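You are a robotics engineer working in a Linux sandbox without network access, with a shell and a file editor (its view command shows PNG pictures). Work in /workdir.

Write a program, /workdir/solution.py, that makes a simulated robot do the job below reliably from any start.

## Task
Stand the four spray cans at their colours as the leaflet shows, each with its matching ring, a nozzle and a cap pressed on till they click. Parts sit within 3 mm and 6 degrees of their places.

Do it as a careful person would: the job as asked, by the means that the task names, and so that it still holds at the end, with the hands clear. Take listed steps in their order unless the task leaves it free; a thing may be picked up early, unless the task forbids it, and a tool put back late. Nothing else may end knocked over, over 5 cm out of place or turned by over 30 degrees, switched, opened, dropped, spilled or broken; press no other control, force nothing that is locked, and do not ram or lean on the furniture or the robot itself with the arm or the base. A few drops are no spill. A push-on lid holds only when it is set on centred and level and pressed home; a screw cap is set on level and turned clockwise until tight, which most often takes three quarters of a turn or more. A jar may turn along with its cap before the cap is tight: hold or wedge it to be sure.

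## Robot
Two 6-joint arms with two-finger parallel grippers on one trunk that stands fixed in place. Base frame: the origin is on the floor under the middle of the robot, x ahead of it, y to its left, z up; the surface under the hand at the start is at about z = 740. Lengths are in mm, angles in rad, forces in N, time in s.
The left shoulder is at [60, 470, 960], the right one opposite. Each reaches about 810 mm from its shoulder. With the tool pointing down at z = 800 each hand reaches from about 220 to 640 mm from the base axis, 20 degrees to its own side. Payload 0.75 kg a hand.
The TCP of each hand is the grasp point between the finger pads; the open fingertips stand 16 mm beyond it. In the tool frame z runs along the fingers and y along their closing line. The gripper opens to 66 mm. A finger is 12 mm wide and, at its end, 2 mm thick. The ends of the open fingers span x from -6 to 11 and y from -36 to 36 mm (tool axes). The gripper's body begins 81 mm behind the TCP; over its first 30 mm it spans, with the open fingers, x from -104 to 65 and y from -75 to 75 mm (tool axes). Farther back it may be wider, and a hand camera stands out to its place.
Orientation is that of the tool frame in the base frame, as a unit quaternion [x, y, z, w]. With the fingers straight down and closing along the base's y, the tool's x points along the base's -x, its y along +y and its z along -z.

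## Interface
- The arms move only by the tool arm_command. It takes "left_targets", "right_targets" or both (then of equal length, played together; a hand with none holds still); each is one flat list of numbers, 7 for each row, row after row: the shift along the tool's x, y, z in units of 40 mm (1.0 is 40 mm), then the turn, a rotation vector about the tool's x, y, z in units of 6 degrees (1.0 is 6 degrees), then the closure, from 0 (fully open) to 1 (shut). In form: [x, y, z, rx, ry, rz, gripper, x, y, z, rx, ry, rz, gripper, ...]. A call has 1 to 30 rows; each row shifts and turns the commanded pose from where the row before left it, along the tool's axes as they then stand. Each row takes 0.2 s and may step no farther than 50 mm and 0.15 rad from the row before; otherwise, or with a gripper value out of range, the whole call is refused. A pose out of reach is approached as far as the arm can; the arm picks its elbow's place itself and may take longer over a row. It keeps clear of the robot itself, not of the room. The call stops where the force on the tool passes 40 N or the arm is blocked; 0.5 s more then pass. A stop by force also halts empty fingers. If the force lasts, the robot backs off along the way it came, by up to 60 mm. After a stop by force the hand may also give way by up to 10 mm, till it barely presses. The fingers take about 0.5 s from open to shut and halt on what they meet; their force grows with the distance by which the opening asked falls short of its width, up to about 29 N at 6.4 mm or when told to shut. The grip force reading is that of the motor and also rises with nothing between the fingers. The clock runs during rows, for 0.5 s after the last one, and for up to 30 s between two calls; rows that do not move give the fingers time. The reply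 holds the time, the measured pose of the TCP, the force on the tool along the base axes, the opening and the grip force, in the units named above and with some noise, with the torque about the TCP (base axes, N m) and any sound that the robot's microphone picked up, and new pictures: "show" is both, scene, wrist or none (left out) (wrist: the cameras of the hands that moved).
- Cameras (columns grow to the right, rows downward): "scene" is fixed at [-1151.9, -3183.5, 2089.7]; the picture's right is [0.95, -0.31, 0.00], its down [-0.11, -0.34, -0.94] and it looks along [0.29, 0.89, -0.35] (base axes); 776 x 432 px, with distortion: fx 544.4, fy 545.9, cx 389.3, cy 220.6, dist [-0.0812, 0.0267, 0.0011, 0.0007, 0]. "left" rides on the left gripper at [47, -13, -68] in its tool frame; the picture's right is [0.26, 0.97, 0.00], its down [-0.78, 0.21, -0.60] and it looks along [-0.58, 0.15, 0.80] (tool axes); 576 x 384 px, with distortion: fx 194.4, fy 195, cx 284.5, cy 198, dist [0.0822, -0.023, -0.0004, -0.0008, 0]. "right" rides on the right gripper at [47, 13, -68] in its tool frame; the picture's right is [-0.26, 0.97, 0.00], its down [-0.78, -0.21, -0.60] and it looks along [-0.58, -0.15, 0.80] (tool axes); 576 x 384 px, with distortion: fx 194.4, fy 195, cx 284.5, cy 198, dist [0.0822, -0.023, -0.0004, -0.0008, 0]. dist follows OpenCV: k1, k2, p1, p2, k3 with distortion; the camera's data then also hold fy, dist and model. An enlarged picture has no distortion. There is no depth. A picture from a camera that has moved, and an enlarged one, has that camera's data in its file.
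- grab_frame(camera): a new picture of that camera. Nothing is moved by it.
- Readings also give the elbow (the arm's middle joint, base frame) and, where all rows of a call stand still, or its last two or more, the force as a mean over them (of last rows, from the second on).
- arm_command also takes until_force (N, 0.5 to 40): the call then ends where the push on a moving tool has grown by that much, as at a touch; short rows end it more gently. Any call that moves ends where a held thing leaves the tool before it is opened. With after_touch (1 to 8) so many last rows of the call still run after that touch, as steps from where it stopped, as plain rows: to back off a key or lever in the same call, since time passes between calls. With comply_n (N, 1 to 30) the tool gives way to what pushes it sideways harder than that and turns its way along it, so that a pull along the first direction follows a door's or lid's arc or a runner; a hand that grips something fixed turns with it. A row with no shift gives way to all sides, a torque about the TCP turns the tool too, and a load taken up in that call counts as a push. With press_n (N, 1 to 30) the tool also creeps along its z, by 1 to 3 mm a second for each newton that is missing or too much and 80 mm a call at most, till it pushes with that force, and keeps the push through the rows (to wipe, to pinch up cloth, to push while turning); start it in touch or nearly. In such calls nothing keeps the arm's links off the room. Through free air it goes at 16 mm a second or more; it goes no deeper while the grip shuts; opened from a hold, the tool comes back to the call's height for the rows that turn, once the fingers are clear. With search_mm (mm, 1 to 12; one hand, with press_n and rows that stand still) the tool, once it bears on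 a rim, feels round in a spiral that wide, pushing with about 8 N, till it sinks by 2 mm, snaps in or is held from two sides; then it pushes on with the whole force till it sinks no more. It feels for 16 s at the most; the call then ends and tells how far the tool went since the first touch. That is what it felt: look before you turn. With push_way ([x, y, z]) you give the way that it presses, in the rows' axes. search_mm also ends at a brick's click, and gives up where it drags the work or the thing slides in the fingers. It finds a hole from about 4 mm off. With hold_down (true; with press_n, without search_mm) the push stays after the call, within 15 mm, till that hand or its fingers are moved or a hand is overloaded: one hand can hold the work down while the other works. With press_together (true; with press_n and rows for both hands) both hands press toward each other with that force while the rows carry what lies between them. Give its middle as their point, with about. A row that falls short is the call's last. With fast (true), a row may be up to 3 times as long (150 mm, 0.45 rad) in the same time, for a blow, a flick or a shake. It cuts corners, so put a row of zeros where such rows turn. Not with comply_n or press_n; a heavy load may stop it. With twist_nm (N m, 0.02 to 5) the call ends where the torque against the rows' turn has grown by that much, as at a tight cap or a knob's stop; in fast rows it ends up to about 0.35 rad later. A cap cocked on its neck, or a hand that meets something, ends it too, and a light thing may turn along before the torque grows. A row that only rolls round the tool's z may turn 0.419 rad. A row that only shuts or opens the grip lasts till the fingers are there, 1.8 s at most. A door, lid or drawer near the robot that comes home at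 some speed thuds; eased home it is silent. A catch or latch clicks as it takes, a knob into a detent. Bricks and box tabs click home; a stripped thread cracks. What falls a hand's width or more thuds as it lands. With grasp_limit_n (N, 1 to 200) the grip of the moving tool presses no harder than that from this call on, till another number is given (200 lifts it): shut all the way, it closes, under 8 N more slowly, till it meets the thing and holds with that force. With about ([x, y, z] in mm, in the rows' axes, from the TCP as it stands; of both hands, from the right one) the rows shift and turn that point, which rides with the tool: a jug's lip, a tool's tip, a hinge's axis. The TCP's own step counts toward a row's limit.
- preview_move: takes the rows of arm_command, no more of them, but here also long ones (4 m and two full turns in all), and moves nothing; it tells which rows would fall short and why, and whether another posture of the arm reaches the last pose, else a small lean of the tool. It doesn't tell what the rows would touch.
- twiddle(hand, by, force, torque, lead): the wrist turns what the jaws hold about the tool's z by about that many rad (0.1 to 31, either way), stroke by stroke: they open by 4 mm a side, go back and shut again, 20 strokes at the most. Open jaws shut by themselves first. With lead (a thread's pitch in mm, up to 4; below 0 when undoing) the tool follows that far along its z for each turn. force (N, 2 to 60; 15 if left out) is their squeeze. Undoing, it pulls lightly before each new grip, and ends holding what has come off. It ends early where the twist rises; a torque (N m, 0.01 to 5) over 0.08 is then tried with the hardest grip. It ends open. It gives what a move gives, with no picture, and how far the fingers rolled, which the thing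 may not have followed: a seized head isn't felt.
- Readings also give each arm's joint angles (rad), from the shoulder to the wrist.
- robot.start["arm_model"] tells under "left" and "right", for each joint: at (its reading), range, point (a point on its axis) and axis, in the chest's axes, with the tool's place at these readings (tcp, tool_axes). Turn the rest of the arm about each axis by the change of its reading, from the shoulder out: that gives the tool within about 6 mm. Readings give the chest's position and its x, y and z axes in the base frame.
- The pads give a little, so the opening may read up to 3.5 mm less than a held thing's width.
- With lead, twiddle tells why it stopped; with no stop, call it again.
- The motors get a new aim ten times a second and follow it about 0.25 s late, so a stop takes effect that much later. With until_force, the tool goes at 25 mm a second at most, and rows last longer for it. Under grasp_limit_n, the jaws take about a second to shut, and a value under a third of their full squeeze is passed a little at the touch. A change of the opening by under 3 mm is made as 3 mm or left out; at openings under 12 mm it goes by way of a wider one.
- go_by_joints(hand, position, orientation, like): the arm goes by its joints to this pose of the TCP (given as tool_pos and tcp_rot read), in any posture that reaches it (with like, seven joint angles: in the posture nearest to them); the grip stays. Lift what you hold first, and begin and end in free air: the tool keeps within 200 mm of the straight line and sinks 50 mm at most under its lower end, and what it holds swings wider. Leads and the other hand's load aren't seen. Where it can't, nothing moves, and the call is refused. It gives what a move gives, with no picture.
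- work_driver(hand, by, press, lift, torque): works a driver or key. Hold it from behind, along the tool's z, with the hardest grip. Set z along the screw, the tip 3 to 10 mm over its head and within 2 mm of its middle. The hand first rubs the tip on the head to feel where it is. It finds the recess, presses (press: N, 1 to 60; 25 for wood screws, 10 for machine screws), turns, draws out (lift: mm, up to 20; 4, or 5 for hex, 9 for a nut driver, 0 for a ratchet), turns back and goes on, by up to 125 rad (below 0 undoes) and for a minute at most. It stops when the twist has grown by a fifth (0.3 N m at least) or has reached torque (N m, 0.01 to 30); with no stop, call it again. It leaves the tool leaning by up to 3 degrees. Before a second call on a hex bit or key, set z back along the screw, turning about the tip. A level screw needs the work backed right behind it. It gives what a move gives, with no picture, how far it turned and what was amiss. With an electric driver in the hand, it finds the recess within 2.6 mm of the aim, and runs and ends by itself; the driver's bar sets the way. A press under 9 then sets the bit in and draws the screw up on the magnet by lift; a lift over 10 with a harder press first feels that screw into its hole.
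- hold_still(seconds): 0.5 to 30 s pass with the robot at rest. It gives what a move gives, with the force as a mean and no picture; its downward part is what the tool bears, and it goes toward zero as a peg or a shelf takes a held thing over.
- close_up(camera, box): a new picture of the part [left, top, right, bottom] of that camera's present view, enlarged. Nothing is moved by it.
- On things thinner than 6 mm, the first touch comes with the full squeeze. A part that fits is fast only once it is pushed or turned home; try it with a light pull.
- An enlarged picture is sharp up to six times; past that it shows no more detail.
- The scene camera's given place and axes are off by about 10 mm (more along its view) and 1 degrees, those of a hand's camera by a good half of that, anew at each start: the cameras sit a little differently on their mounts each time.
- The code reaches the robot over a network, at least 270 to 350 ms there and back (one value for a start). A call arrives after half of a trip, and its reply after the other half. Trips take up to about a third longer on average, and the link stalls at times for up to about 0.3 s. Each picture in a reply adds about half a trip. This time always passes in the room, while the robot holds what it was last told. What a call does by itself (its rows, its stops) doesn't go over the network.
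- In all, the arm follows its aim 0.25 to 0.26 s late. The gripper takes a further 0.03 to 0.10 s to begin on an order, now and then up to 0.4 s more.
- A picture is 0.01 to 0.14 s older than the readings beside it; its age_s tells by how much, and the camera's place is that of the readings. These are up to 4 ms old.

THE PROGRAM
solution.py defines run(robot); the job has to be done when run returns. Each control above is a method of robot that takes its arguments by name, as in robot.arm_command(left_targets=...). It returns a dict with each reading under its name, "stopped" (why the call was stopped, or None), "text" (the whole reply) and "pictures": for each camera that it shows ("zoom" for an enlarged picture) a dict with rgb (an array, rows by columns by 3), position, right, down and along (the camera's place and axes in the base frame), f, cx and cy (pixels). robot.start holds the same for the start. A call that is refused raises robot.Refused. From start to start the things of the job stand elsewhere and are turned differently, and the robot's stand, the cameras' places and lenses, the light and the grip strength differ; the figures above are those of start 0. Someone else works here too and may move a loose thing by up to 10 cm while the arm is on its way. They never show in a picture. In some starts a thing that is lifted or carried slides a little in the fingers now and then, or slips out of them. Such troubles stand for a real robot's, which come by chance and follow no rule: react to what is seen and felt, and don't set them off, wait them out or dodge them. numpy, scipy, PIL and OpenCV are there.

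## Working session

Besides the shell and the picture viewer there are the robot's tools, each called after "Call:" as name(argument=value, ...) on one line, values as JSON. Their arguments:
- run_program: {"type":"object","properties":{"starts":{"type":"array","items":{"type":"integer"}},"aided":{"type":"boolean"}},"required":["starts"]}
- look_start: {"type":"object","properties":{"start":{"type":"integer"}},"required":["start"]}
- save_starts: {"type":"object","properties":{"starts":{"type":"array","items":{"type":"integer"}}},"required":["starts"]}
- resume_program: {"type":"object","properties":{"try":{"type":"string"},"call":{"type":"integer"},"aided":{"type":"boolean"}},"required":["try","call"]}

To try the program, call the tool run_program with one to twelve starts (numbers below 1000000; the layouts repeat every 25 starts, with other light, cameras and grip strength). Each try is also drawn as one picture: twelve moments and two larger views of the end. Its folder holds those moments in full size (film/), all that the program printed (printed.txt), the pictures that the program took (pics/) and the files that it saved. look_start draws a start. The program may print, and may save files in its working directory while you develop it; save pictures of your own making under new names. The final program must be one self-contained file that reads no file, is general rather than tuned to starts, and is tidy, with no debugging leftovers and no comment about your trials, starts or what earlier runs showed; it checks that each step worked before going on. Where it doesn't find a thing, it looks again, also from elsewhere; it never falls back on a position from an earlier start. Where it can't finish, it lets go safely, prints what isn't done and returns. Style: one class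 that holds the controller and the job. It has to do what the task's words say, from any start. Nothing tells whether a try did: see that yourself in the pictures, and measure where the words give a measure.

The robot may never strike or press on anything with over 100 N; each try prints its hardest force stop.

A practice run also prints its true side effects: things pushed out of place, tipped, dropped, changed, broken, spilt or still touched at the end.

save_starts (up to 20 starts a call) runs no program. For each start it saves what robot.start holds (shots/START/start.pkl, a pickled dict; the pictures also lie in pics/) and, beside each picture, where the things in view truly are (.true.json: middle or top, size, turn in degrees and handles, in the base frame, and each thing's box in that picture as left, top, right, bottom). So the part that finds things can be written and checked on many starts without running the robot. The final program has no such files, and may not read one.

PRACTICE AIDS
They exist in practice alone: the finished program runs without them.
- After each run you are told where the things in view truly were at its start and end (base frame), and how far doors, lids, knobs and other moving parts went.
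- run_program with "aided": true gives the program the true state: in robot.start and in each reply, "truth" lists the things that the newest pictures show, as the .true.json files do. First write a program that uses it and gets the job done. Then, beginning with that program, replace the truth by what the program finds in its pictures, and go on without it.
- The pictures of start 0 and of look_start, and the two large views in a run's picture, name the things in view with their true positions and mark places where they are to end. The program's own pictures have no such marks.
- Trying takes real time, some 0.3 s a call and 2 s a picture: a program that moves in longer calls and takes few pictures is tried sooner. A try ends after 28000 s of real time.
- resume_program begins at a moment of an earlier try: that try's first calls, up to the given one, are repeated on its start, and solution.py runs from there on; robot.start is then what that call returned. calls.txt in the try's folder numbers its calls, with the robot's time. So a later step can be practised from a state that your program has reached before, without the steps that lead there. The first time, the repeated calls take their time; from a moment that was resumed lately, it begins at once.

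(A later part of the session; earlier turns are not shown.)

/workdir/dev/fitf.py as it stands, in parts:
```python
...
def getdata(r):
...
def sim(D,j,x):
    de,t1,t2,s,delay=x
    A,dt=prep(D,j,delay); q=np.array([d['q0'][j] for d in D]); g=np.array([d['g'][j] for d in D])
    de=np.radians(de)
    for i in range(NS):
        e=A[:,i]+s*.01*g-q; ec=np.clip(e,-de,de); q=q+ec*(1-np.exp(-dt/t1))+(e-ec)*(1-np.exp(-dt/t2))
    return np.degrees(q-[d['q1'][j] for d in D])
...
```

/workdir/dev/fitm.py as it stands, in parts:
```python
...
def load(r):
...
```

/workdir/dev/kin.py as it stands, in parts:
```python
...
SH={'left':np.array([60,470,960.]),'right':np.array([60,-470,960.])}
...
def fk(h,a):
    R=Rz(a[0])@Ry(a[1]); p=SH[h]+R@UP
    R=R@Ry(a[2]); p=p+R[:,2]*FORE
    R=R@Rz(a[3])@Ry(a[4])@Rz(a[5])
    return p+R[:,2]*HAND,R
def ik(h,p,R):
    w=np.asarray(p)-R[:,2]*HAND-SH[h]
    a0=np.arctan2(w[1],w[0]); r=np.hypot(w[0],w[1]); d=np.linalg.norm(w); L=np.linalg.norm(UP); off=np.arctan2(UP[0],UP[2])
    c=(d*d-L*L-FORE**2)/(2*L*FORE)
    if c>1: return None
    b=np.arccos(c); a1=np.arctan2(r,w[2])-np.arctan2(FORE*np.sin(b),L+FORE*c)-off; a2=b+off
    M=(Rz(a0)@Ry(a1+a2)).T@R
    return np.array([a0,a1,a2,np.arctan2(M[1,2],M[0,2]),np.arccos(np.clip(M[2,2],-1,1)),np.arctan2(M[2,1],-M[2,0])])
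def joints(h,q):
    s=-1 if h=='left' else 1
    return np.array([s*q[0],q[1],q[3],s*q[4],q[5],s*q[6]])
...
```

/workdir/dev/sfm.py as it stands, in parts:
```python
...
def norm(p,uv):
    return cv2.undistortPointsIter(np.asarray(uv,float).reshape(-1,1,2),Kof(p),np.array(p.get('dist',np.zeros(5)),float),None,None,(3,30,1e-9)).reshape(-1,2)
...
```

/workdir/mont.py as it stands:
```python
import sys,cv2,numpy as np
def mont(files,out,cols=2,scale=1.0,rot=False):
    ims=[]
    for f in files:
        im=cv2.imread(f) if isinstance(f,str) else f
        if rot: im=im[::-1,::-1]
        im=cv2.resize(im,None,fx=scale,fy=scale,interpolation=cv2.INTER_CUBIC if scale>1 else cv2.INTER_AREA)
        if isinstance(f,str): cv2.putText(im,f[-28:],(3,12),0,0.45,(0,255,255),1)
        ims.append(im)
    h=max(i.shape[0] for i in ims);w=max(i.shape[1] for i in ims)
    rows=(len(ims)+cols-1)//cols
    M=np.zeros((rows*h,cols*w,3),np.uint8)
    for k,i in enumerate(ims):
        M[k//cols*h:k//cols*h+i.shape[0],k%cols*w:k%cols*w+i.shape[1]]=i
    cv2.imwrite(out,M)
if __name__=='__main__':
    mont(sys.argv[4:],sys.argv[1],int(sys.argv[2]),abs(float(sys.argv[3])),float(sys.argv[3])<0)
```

```bash
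cd /workdir; python3 - <<'E'
import sys; sys.path.insert(0,'dev')
from fitf import *
import matplotlib; 
E
python3 - <<'E'
import sys; sys.path.insert(0,'/workdir/dev')
from fitf import *
D=getdata('009_start34')
for d in D[:34]:
    print(len(d['cs'])-1,'%.1f'%d['T'],'u',np.degrees(d['cs'][min(1,len(d['cs'])-1)]-d['q0']),'last',np.degrees(d['cs'][-1]-d['q0']),'moved',np.degrees(d['q1']-d['q0']))
E
```

```text
0 15.9 u [ 0.1  -0.19 -1.03  0.07 -0.17 -0.12] last [ 0.1  -0.19 -1.03  0.07 -0.17 -0.12] moved [ 0.04  0.57 -0.82  0.17  0.18 -0.2 ]
0 15.8 u [ 0.06 -0.76 -0.21 -0.1  -0.35  0.08] last [ 0.06 -0.76 -0.21 -0.1  -0.35  0.08] moved [ 0.03  0.13 -0.06  0.02  0.06  0.06]
5 1.9 u [ 0.09 -1.48 -0.61 -1.99  1.14  0.92] last [ 0.09 -1.48 -0.61 -1.99  1.14  0.92] moved [ 0.09 -0.02  0.07 -2.16  0.8   0.98]
2 1.2 u [ 0.29 -0.67 -0.74  1.39 -0.58 -0.55] last [ 0.09 -0.2  -0.22  0.42 -0.17 -0.17] moved [ 0.09 -0.    0.06  0.28 -0.28 -0.02]
1 1.1 u [-0.36 -0.49 -0.39  0.96 -0.7  -0.18] last [-0.36 -0.49 -0.39  0.96 -0.7  -0.18] moved [-0.09  0.1  -0.02  0.57 -0.14 -0.08]
2 1.3 u [ 0.32 -0.79 -0.04  0.69 -0.94  0.37] last [ 0.1  -0.24 -0.01  0.21 -0.28  0.11] moved [ 0.1  -0.01  0.09  0.1  -0.31  0.13]
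3 1.4 u [ 0.78 -2.61 -1.72 -0.88  0.45 -0.19] last [ 0.78 -2.61 -1.72 -0.88  0.45 -0.19] moved [ 0.43 -0.18 -0.26 -0.42  0.21 -0.3 ]
5 1.9 u [ 0.11 -0.71 -0.03  0.32  0.4  -1.11] last [ 0.03 -0.21 -0.01  0.09  0.12 -0.33] moved [ 0.02 -0.05  0.75  0.28  0.3  -0.78]
4 1.7 u [-0.35 -0.66  0.96 -0.24 -1.05 -0.42] last [-0.35 -0.66  0.96 -0.24 -1.05 -0.42] moved [-0.25  0.    1.61  0.02 -1.25 -0.75]
3 1.4 u [-0.2   0.42 -2.46  1.26  0.8  -0.88] last [-0.06  0.13 -0.74  0.38  0.24 -0.27] moved [-0.02  0.38 -0.24  0.33  0.12 -0.18]
4 1.7 u [-0.04  0.2  -0.82  1.06  1.71  0.52] last [-0.04  0.2  -0.82  1.06  1.71  0.52] moved [-0.    0.75 -0.49  1.    1.92  0.39]
4 1.8 u [-0.41 -0.6  -0.9  -0.18 -0.61  0.71] last [-0.12 -0.18 -0.27 -0.05 -0.18  0.21] moved [-0.15  0.13 -0.08 -0.16 -0.17  0.53]
5 1.9 u [-0.48 -2.81 -2.67  0.97 -0.43  1.24] last [-0.48 -2.81 -2.67  0.97 -0.43  1.24] moved [-0.28 -0.47 -0.93  1.11 -0.75  0.77]
5 1.9 u [-0.27 -0.67 -0.5  -1.32 -0.88  1.21] last [-0.08 -0.2  -0.15 -0.4  -0.26  0.36] moved [ 0.02  0.04  0.29 -0.46 -0.78  0.81]
1 1.1 u [ 0.16 -0.74 -0.75 -0.73  0.6  -0.53] last [ 0.16 -0.74 -0.75 -0.73  0.6  -0.53] moved [ 0.19  0.01 -0.08 -0.87  0.69 -0.09]
3 1.7 u [-0.09 -2.06 -0.35  0.98 -0.82  0.73] last [-0.03 -0.62 -0.11  0.3  -0.24  0.22] moved [ 0.07  0.    0.43  0.48 -0.4   0.23]
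5 1.9 u [-0.32 -1.   -1.3  -0.24 -0.08 -0.83] last [-0.32 -1.   -1.3  -0.24 -0.08 -0.83] moved [-0.24  0.01 -0.51 -0.28  0.25 -1.03]
3 1.4 u [-0.25 -1.98 -1.73 -0.19  0.1   0.55] last [-0.08 -0.59 -0.52 -0.06  0.03  0.16] moved [-0.03 -0.05 -0.09 -0.23 -0.06  0.45]
1 1.1 u [ 0.29  1.31 -0.19 -0.28  1.14 -1.15] last [ 0.29  1.31 -0.19 -0.28  1.14 -1.15] moved [ 0.13  1.19  0.43 -0.27  0.74 -0.77]
4 1.6 u [-0.39 -1.15 -2.15  0.89 -0.5  -0.86] last [-0.12 -0.34 -0.65  0.27 -0.15 -0.26] moved [-0.11  0.08 -0.39  0.42 -0.33 -0.38]
3 1.5 u [ 0.69 -0.76 -0.42 -0.55 -0.32 -0.1 ] last [ 0.69 -0.76 -0.42 -0.55 -0.32 -0.1 ] moved [ 0.62 -0.05  0.35 -0.48 -0.41 -0.16]
6 2.1 u [ 0.15 -2.18 -1.01 -0.24 -1.11 -0.39] last [ 0.05 -0.65 -0.3  -0.07 -0.33 -0.12] moved [ 0.23 -0.03 -0.17 -0.17 -0.53  0.13]
3 1.5 u [-0.27 -0.81  0.54 -0.41  0.38 -0.31] last [-0.27 -0.81  0.54 -0.41  0.38 -0.31] moved [-0.02  0.05  0.46 -0.65  0.51  0.  ]
2 1.2 u [-0.25 -1.01 -1.4  -0.21 -0.02 -0.27] last [-0.07 -0.3  -0.42 -0.06 -0.   -0.08] moved [-0.08  0.1  -0.29  0.    0.08 -0.08]
4 1.7 u [-0.07 -3.1  -0.04 -0.28  1.02 -0.16] last [-0.07 -3.1  -0.04 -0.28  1.02 -0.16] moved [ 0.01 -0.22 -0.   -0.38  1.26  0.12]
3 1.7 u [-0.77 -1.05 -1.28  0.16 -0.54 -0.22] last [-0.23 -0.31 -0.38  0.05 -0.16 -0.07] moved [-0.43 -0.04  0.13  0.13 -0.49 -0.14]
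5 1.8 u [ 0.03 -0.72 -0.08  0.44 -1.37 -0.57] last [ 0.03 -0.72 -0.08  0.44 -1.37 -0.57] moved [-0.    0.03  0.01  0.29 -0.99 -0.57]
5 1.9 u [-0.93 -0.72 -0.8   0.22  0.55  0.78] last [-0.28 -0.22 -0.24  0.07  0.16  0.23] moved [-0.49  0.06  0.13  0.3   0.07  0.38]
3 1.7 u [ 0.16 -2.5  -0.4   0.61 -0.76  0.96] last [ 0.16 -2.5  -0.4   0.61 -0.76  0.96] moved [ 0.18  0.11  0.11  0.52 -0.76  0.93]
6 2.1 u [-0.77 -1.4  -1.69  1.09  0.65 -1.03] last [-0.23 -0.42 -0.51  0.33  0.2  -0.31] moved [-0.28  0.04 -0.46  0.69  0.38 -0.63]
2 1.3 u [-0.25 -1.44 -0.73  1.19  0.49 -0.18] last [-0.25 -1.44 -0.73  1.19  0.49 -0.18] moved [-0.19 -0.02  0.03  1.31  0.33 -0.41]
5 1.9 u [-0.66 -1.22  0.14 -0.56 -0.62  0.62] last [-0.2  -0.37  0.04 -0.17 -0.19  0.19] moved [-0.39 -0.04  0.39 -0.19 -0.53  0.3 ]
2 1.2 u [ 1.06 -1.32 -1.56  0.79 -1.28  0.48] last [ 1.06 -1.32 -1.56  0.79 -1.28  0.48] moved [ 0.83  0.07 -0.93  0.9  -1.14  0.2 ]
4 1.7 u [ 0.4  -2.39  0.67 -0.39 -0.83 -1.56] last [ 0.12 -0.72  0.2  -0.12 -0.25 -0.47] moved [ 0.17 -0.    0.54 -0.12 -0.28 -0.76]Traceback (most recent call last):
  File "<stdin>", line 3, in <module>
ModuleNotFoundError: No module named 'matplotlib'
```

```bash
cd /workdir; python3 - <<'E'
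import sys; sys.path.insert(0,'/workdir/dev')
from fitf import *
st,log=pickle.load(open(f'runs/009_start34/log.pkl','rb'))
E=[];Pp=[]
for n,k,o,cmd in log:
    h='right'
    E.append(np.degrees(ik(h,np.array(o[h+'_tool_pos']),Rot.from_quat(o[h+'_tcp_rot']).as_matrix())-joints(h,o[h+'_joint angles'])))
    Pp.append(np.r_[o['right_tool_pos'],np.degrees(joints(h,o[h+'_joint angles'])),np.degrees(ik(h,np.array(o[h+'_tool_pos']),Rot.from_quat(o[h+'_tcp_rot']).as_matrix()))])
print(np.mean(E,0),np.std(E,0))
print(np.array(Pp)[-40:-28])
D=getdata('009_start34')
X=[[0.32,0.92,0.02,0.1,0],[1.11,40.36,0.13,0.32,0],[0.53,3.6,0.08,0.19,0],[0.17,1.25,0.06,2.4,0.01],[0.36,1.18,0.16,0.61,0],[0.22,0.89,0.19,9,0]]
R=np.array([sim(D,j,X[j]) for j in range(6)]).T
for sl in (slice(2,60),slice(64,120),slice(126,180),slice(190,245)):
    print(R[sl].mean(0),R[sl].std(0)); print(np.corrcoef(R[sl].T)[[1,2,3]])
    P=np.array([fk(d['h'],d['q1']+np.radians(r))[0]-fk(d['h'],d['q1'])[0] for d,r in zip(D[sl],R[sl])]); print('pos',P.mean(0),P.std(0))
E
```

```text
[ 0.01 -0.01  0.04 -0.05 -0.04  0.04] [0.05 0.04 0.06 0.08 0.07 0.07]
[[ 299.2  -470.   1046.6     0.    -28.99  120.38    0.11   79.18   -0.17   -0.01  -28.99  120.46    0.01   79.14   -0.13]
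 [ 299.2  -470.   1046.6     0.    -28.99  120.38    0.11   79.18   -0.17   -0.01  -28.99  120.46    0.01   79.14   -0.13]
 [ 299.2  -470.   1046.6     0.    -28.99  120.38    0.11   79.18   -0.17   -0.01  -28.99  120.46    0.01   79.14   -0.13]
 [ 299.2  -470.   1046.6     0.    -28.99  120.38    0.11   79.18   -0.17   -0.01  -28.99  120.46    0.01   79.14   -0.13]
 [ 299.2  -470.   1046.6     0.    -28.99  120.38    0.11   79.18   -0.17   -0.01  -28.99  120.46    0.01   79.14   -0.13]
 [ 299.2  -470.   1046.6     0.    -28.99  120.38    0.11   79.18   -0.17   -0.01  -28.99  120.46    0.01   79.14   -0.13]
 [ 299.2  -470.   1046.6     0.    -28.99  120.38    0.11   79.18   -0.17   -0.01  -28.99  120.46    0.01   79.14   -0.13]
 [ 299.2  -470.   1046.6     0.    -28.99  120.38    0.11   79.18   -0.17   -0.01  -28.99  120.46    0.01   79.14   -0.13]
 [ 299.2  -470.   1046.6     0.    -28.99  120.38    0.11   79.18   -0.17   -0.01  -28.99  120.46    0.01   79.14   -0.13]
 [ 299.2  -470.   1046.6     0.    -28.99  120.38    0.11   79.18   -0.17   -0.01  -28.99  120.46    0.01   79.14   -0.13]
 [ 299.2  -470.   1046.6     0.    -28.99  120.38    0.11   79.18   -0.17   -0.01  -28.99  120.46    0.01   79.14   -0.13]
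 [ 299.2  -470.   1046.6     0.    -28.99  120.38    0.11   79.18   -0.17   -0.01  -28.99  120.46    0.01   79.14   -0.13]]
[-0.02  0.01 -0.18  0.03  0.11 -0.02] [0.08 0.14 0.28 0.2  0.23 0.22]
[[ 0.02  1.   -0.46 -0.15  0.46  0.13]
 [ 0.08 -0.46  1.    0.16 -0.71 -0.08]
 [-0.42 -0.15  0.16  1.   -0.24 -0.73]]
pos [0.37 0.17 0.92] [0.81 0.76 1.73]
[ 0.05 -0.03  0.07  0.04 -0.09  0.03] [0.12 0.12 0.16 0.17 0.16 0.22]
[[ 0.1   1.   -0.16 -0.07  0.02  0.1 ]
 [-0.14 -0.16  1.    0.08 -0.63 -0.11]
 [-0.5  -0.07  0.08  1.   -0.06 -0.73]]
pos [-0.35  0.3  -0.09] [0.72 0.78 0.98]
[-0.02 -0.02 -0.02  0.02 -0.   -0.13] [0.08 0.15 0.37 0.28 0.29 0.3 ]
[[ 0.18  1.   -0.62 -0.1   0.54  0.13]
 [-0.27 -0.62  1.    0.09 -0.78 -0.26]
 [-0.65 -0.1   0.09  1.   -0.1  -0.87]]
pos [-0.03 -0.19  0.39] [0.95 0.64 1.89]
[ 0.05 -0.06  0.02  0.01 -0.03  0.05] [0.15 0.23 0.08 0.12 0.14 0.22]
[[ 0.    1.   -0.16  0.07  0.09  0.08]
 [ 0.13 -0.16  1.   -0.36 -0.38  0.12]
 [-0.58  0.07 -0.36  1.    0.05 -0.58]]
pos [0.05 0.28 0.16] [0.52 0.59 1.15]
```

```bash
cd /workdir; python3 - <<'E'
import sys; sys.path.insert(0,'/workdir/dev')
from fitf import *
D=getdata('009_start34');D2=getdata('009_start0')
X=[[0.32,0.92,0.02,0.1,0],[1.11,40.36,0.13,0.32,0],[0.53,3.6,0.08,0.19,0],[0.17,1.25,0.06,2.4,0.01],[0.36,1.18,0.16,0.61,0],[0.22,0.89,0.19,9,0]]
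R=np.array([sim(D,j,X[j]) for j in range(6)]).T
R2=np.array([sim(D2,j,X[j]) for j in range(6)]).T
print('corr between starts (same random commands)',[np.corrcoef(R[:,j],R2[:,j])[0,1].round(2) for j in range(6)])
for sl in (slice(2,60),slice(64,120),slice(126,180),slice(190,245)):
    A=np.array([np.r_[np.degrees(d['cs'][-1]-d['cs'][-2 if len(d['cs'])>1 else -1]),np.degrees(d['cs'][-1]-d['q0']),1] for d in D[sl]])
    c=np.linalg.lstsq(A,R[sl],rcond=None)[0]; print(R[sl].std(0),(R[sl]-A@c).std(0),'lag1',np.array([np.corrcoef(R[sl][1:,j],R[sl][:-1,j])[0,1] for j in range(6)]))
    P=np.array([np.r_[fk(d['h'],d['q1']+np.radians(r))[0]-fk(d['h'],d['q1'])[0],np.degrees(Rot.from_matrix(fk(d['h'],d['q1']+np.radians(r))[1]@fk(d['h'],d['q1'])[1].T).as_rotvec())] for d,r in zip(D[sl],R[sl])]); print(P.std(0))
print(P[:25].T)
E
```

```text
corr between starts (same random commands) [np.float64(0.08), np.float64(0.53), np.float64(0.13), np.float64(0.12), np.float64(0.01), np.float64(0.13)]
[0.08 0.14 0.28 0.2  0.23 0.22] [0.07 0.11 0.26 0.17 0.19 0.18] lag1 [0.33 0.37 0.11 0.17 0.06 0.04]
[0.81 0.76 1.73 0.19 0.18 0.14]
[0.12 0.12 0.16 0.17 0.16 0.22] [0.11 0.09 0.15 0.15 0.15 0.2 ] lag1 [0.27 0.11 0.28 0.16 0.14 0.01]
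[0.72 0.78 0.98 0.14 0.15 0.14]
[0.08 0.15 0.37 0.28 0.29 0.3 ] [0.07 0.14 0.34 0.24 0.26 0.27] lag1 [ 0.2   0.34  0.38 -0.08  0.18  0.01]
[0.95 0.64 1.89 0.18 0.2  0.14]
[0.15 0.23 0.08 0.12 0.14 0.22] [0.13 0.11 0.07 0.11 0.13 0.2 ] lag1 [ 0.33  0.1  -0.03  0.05  0.34  0.14]
[0.52 0.59 1.15 0.12 0.26 0.15]
[[ 1.25 -0.4   0.78 -0.67 -0.37  0.24  0.59  0.07 -0.28  0.46  0.37 -0.09  0.24  0.53  0.54 -0.15  0.61  1.24  0.46  1.04  0.2  -0.15 -0.13 -0.22 -0.2 ]
 [ 1.43  0.79  0.13  0.69  0.49  0.34  1.06  0.42  0.43 -0.34 -0.39 -0.61 -0.38  1.06  0.84  0.07  0.79  0.64  0.58  0.82  0.43  0.49  0.67 -0.22 -0.17]
 [-0.44 -2.04  1.76 -0.05 -0.3   2.94  0.45 -0.17 -0.89 -1.3   0.34  1.04  2.44 -0.26 -0.38 -0.17 -0.33  0.93 -0.81  1.51  0.65 -1.87  0.11 -0.19 -0.08]
 [ 0.08 -0.04  0.15 -0.01  0.01 -0.06 -0.09  0.14  0.08  0.17  0.24  0.03 -0.13  0.06 -0.01 -0.13 -0.12 -0.17  0.06  0.1  -0.    0.23  0.02  0.01 -0.13]
 [-0.28  0.36 -0.29  0.16  0.06 -0.69 -0.18 -0.02  0.25  0.14 -0.17 -0.22 -0.6  -0.08  0.12 -0.02 -0.01 -0.18 -0.07 -0.39 -0.19  0.58  0.08  0.17  0.07]
 [-0.15 -0.18 -0.12  0.   -0.02 -0.03 -0.14 -0.17 -0.31 -0.19  0.09 -0.23 -0.04  0.15 -0.1  -0.05 -0.23  0.32 -0.02  0.09  0.05 -0.28  0.01 -0.01  0.15]]
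```

```bash
cd /workdir; cat > dev/cal.py <<'E'
import sys,pickle,time; sys.path.insert(0,'/workdir/dev')
from fitm import *
def feats(v):
    sift=cv2.SIFT_create(1500,contrastThreshold=0.02,enable_precise_upscale=True)
    kp,de=sift.detectAndCompute(cv2.cvtColor(v['pic']['rgb'],cv2.COLOR_RGB2GRAY),None)
    v['uv']=np.array([k.pt for k in kp]); v['ray']=np.c_[norm(v['pic'],v['uv']),np.ones(len(kp))]; v['de']=np.sqrt(de/de.sum(1,keepdims=True))
def matches(V):
    I=[];J=[];A=[];B=[]
    for i in range(len(V)):
        for j in range(i):
            S=V[i]['de']@V[j]['de'].T; n=np.arange(len(S)); b=S.argmax(1); s1=S[n,b]; mut=S.max(0)[b]<=s1; S[n,b]=0
            ok=mut&(1-s1<.5*(1-S.max(1)))&(np.linalg.norm(V[i]['uv']-V[j]['uv'][b],axis=1)>4)
            I+=[i]*ok.sum();J+=[j]*ok.sum();A.append(V[i]['ray'][ok]);B.append(V[j]['ray'][b[ok]])
    return np.array(I),np.array(J),np.concatenate(A),np.concatenate(B)
SIG=np.tile(np.r_[np.radians([1,.6,.8,2,2,2]),6,6,8,np.radians([.6]*3)],2)
def campose(v,x):
    x=(x*SIG)[12*(v['h']=='right'):][:12]
    p,R=fk(v['h'],v['a']+x[:6]); return p+R@(v['mp']+x[6:9]),R@Rot.from_rotvec(x[9:]).as_matrix()@v['mR']
def calib(V):
    I,J,A,B=matches(V)
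    def err(x):
        C,R=map(np.array,zip(*[campose(v,x) for v in V]))
        a=np.einsum('nij,nj->ni',R[I],A);b=np.einsum('nij,nj->ni',R[J],B);t=C[I]-C[J]
        ta,tb=np.cross(t,a),np.cross(t,b)
        la=np.einsum('nji,nj->ni',R[J],ta)[:,:2];lb=np.einsum('nji,nj->ni',R[I],tb)[:,:2]
        return 194*(ta*b).sum(1)/np.sqrt((la**2).sum(1)+(lb**2).sum(1))
    x=np.zeros(24)
    for sc in (16,8,4,2,1,.5,.5,.5,.4,.4,.4):
        e=err(x); Jm=np.array([(err(x+1e-3*d)-e)/1e-3 for d in np.eye(24)]).T
        w=1/(1+(e/sc)**2)**2/max(sc,.8)**2
        H=Jm.T@(Jm*w[:,None])+np.eye(24); x=x-np.linalg.solve(H,Jm.T@(w*e)+x)
    e=err(x)
    return x,e,H
if __name__=='__main__':
  rng=np.random.default_rng(0)
  for r in sys.argv[1:]:
    V,X=load(r)
    for v in V: feats(v)
    t=time.time(); x0,e,H=calib(V); print(r,len(e),(abs(e)<.7).mean().round(2),time.time()-t); y=(x0*SIG).reshape(2,12); print(np.c_[np.degrees(y[:,:6]),y[:,6:9],np.degrees(y[:,9:])])
    pickle.dump((V,x0),open(f'/tmp/kc{r}.pkl','wb'))
    for trial in range(3):
        W=[v for h in SH for v in rng.choice([v for v in V if v['h']==h],8,replace=False)]
        t=time.time(); x,e,H=calib(W); d=((x-x0)*SIG).reshape(2,12)
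        E=np.array([campose(v,x)[0]-campose(v,x0)[0] for v in V]); Er=[np.degrees(Rot.from_matrix(campose(v,x)[1]@campose(v,x0)[1].T).magnitude()) for v in V]
        print('  ',len(e),(abs(e)<.7).mean().round(2),'%.1fs'%(time.time()-t),'pos mean',E.mean(0),'sd',E.std(0),'rot %.2f'%np.mean(Er),'mount',d[:,6:9].ravel())
E
python3 dev/cal.py 0 4 9
```

```text
0 73207 0.68 9.145164012908936
[[ 1.05 -0.01  0.04 -2.1  -0.66  2.8   2.8   3.4  -2.99 -0.05  0.79  0.22]
 [-0.12  0.13 -0.21  0.98 -1.28 -1.89 -1.33  2.12  1.97 -0.44  0.41 -0.19]]
   6404 0.71 0.8s pos mean [-0.01  0.18 -0.61] sd [0.22 0.17 0.36] rot 0.07 mount [ 0.48  0.15  0.87  0.03 -0.38  0.07]
   6268 0.68 0.8s pos mean [ 0.07  0.01 -0.53] sd [0.27 0.43 0.09] rot 0.10 mount [ 0.17  0.22  0.48  0.12 -0.7   0.9 ]
   6376 0.71 0.8s pos mean [-0.07  0.19  0.75] sd [0.22 0.31 0.35] rot 0.08 mount [ 0.1  -0.51  0.41 -0.28 -0.06 -0.63]
4 56702 0.64 7.202801704406738
[[  0.35   0.2    0.57  -1.31  -0.2   -2.38  -0.47  -3.61  -9.6    0.03   0.08  -0.18]
 [ -0.33   0.29   0.17   0.4    1.19   2.83   9.36  -0.37 -10.49  -0.19  -0.28   0.28]]
   4343 0.64 0.7s pos mean [-0.37  0.07  0.65] sd [0.22 0.21 0.34] rot 0.07 mount [ 0.58 -0.13  0.48 -0.41  0.29 -0.86]
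   3974 0.63 0.6s pos mean [-0.18  0.08 -1.24] sd [0.26 0.29 1.39] rot 0.19 mount [ 0.56 -0.04  1.93 -0.28 -0.34 -0.56]
   5007 0.65 0.7s pos mean [ 0.69 -0.46  1.4 ] sd [0.24 0.25 0.15] rot 0.10 mount [-0.3   0.07  0.37 -0.71 -0.17 -1.  ]
9 71367 0.67 7.599381923675537
[[ 0.95 -0.11  0.24 -2.24 -0.44  2.04  1.99  3.45 -5.08 -0.09 -0.66  0.15]
 [ 1.05  0.02  0.1  -2.34 -1.98 -2.84  0.07 -3.72  3.28 -0.44 -0.07 -0.22]]
   6206 0.68 0.9s pos mean [ 0.21  0.41 -1.09] sd [0.24 0.72 0.24] rot 0.08 mount [-0.18  0.12  0.9  -0.16  1.07  0.63]
   5029 0.68 0.8s pos mean [ 0.19 -0.24 -0.18] sd [0.16 0.3  0.16] rot 0.07 mount [-0.4   0.06  0.48  0.4   0.69  0.01]
   6333 0.69 0.9s pos mean [-0.47  0.27 -0.25] sd [0.25 0.2  0.6 ] rot 0.09 mount [-0.47 -0.23  0.66  0.31  0.68  0.88]
```

```bash
cd /workdir; cat > dev/vis.py <<'E'
import sys; sys.path.insert(0,'/workdir/dev')
from cal import *
def proj(p,C,R,P):
    q=(np.asarray(P,float)-C)@R; z=np.maximum(q[...,2],1e-3); x,y=q[...,0]/z,q[...,1]/z
    k=p.get('dist',np.zeros(5)); r2=np.minimum(x*x+y*y,3.5); m=1+k[0]*r2+k[1]*r2*r2
    return np.stack([p['cx']+p['f']*(x*m+2*k[2]*x*y+k[3]*(r2+2*x*x)),p['cy']+p.get('fy',p['f'])*(y*m+k[2]*(r2+2*y*y)+2*k[3]*x*y)],-1)
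def samp(img,uv):
    return cv2.remap(img,uv[...,0].astype('float32'),uv[...,1].astype('float32'),cv2.INTER_LINEAR,borderMode=cv2.BORDER_CONSTANT)
E
python3 - <<'E'
import sys; sys.path.insert(0,'/workdir/dev')
from vis import *
V,x=pickle.load(open('/tmp/kc9.pkl','rb'))
out=[]
S=4
for z in (758,760,762,780):
    gx,gy=np.meshgrid(np.arange(60,-60,-1/S),np.arange(175,-175,-1/S),indexing='ij')
    P=np.stack([gx+490,gy-50,gx*0+z],-1); L=[]
    for v in V:
        C,R=campose(v,x)
        if np.linalg.norm(C-[490,-50,760])>330 or C[2]<950: continue
        m=cv2.dilate((cv2.imread(f'/tmp/m9{v["h"]}.png',0)<95).astype('uint8'),np.ones((7,7)))==0
        uv=proj(v['pic'],C,R,P); im=samp(v['pic']['rgb'],uv).astype('float32'); ok=samp(m.astype('uint8'),uv)>0
        im[~ok]=np.nan; L.append(im)
    M=np.nanmean(L,0); M=np.nan_to_num(M); im=(255*(M/255)**.6).astype('uint8')[...,::-1].copy()
    for a in range(-170,171,10): cv2.line(im,((175-a)*S,0),((175-a)*S,8 if a%50 else 20),(0,0,255))
    for a in range(-50,51,10): cv2.line(im,(0,(60-a)*S),(8 if a%50 else 20,(60-a)*S),(0,0,255))
    out.append(im)
    if z<770:
        sat=M.max(2)-M.min(2); 
        for c in (120,40,-40,-120):
            sub=sat[(60+10)*S:(60+47)*S,(175-c-38)*S:(175-c+38)*S]; t=(np.percentile(sub,90)+np.percentile(sub,10))/2
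            mm=sub>t; ys=np.where(mm.mean(0)>.25)[0]; xs=np.where(mm.mean(1)>.4)[0]
            print(z,c,'y',c+38-ys[[0,-1]]/S,'x',-10-xs[[0,-1]]/S,'sharp',np.abs(np.diff(sub,axis=0)).mean(1).max().round(1))
cv2.imwrite('/tmp/a.png',np.vstack([out[1],out[3]]))
E
```

```text
758 120 y [152.5  86.5] x [-23. -43.] sharp 7.4
758 40 y [72.75  6.75] x [-22.75 -42.75] sharp 8.6
758 -40 y [ -7.25 -72.75] x [-22.75 -42.5 ] sharp 3.2
758 -120 y [ -87.   -152.25] x [-22.5 -41.5] sharp 4.8
760 120 y [151.5  86. ] x [-24. -44.] sharp 6.8
760 40 y [72.5  7. ] x [-23.75 -43.75] sharp 7.8
760 -40 y [ -6.75 -72.  ] x [-23.75 -43.5 ] sharp 3.1
760 -120 y [ -86.5  -151.25] x [-23.75 -42.75] sharp 4.6
762 120 y [150.5   85.25] x [-25.   -44.75] sharp 5.9
762 40 y [72.25  7.25] x [-25. -45.] sharp 7.2
762 -40 y [ -6.5 -71. ] x [-25.   -44.75] sharp 3.0
762 -120 y [ -85.75 -150.  ] x [-25.   -43.75] sharp 4.4
```

View /tmp/a.png

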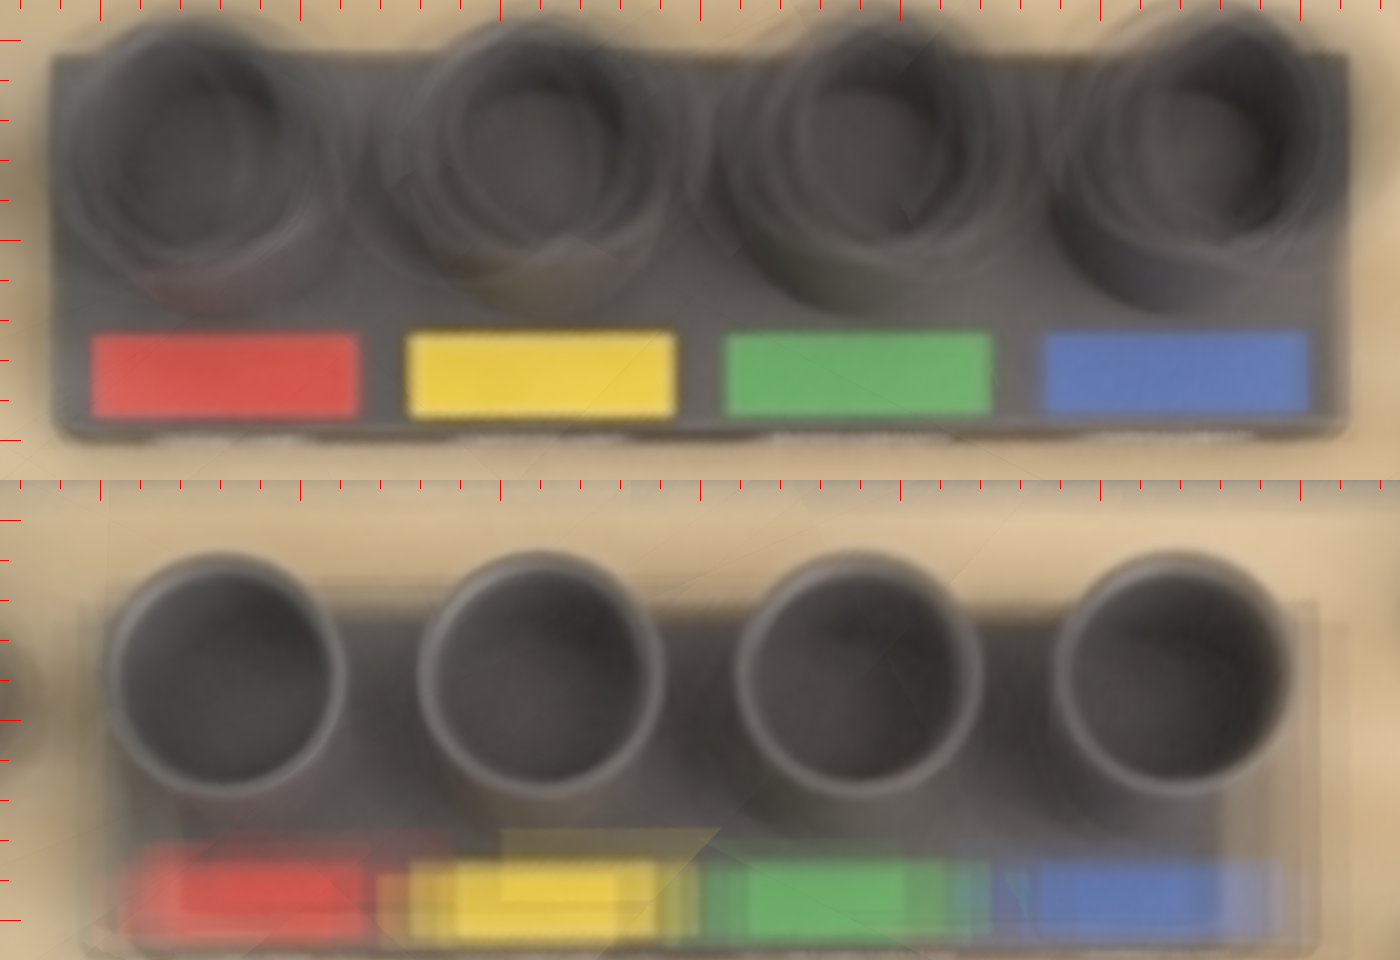

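```bash
cd /workdir; cat > dev/fing.py <<'E'
import sys; sys.path.insert(0,'/workdir/dev')
from vis import *
from mont import mont
F=np.array([[1,0,16],[10,0,16],[1,2,16],[10,2,16],[22,0,-45],[22,20,-45],[-30,0,-50],[-30,20,-50],[-30,0,-70],[20,0,-62],[20,20,-62]],float)
F=eval(sys.argv[1]) if len(sys.argv)>1 else F
ims=[]
for r in '049':
    V=pickle.load(open(f'/tmp/cal{r}.pkl','rb')); W,x=pickle.load(open(f'/tmp/kc{r}.pkl','rb'))
    for h,i in (('left',26),('right',60)) if r!='9' else (('left',30),('right',58)):
        v=V[i]; w=[u for u in W if u['h']==h][0]; y=(x*SIG)[12*(h=='right'):][:12]
        C=w['mp']+y[6:9];R=Rot.from_rotvec(y[9:]).as_matrix()@w['mR']
        p=dict(v['pic']); K=Kof(p); im=cv2.undistort(p['rgb'],K,p['dist']); del p['dist']
        S=2; im=cv2.resize((255*(im/255.)**.55).astype('uint8')[...,::-1],None,fx=S,fy=S)
        for s in (1,-1):
            P=(np.array(F,float)+[0,v['w']/2,0])*[1,s,1]; uv=(proj(p,C,R,P)+.5)*S-.5
            cv2.polylines(im,[cv2.convexHull(uv.astype('int32'))],True,(0,255,0))
            for q in uv: cv2.circle(im,tuple(int(a) for a in q),2,(0,0,255),-1)
        ims.append(im[200:][::-1,::-1])
mont(ims,'/tmp/a.png',2,.75)
E
python3 dev/fing.py
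```

```text
(no output)
```

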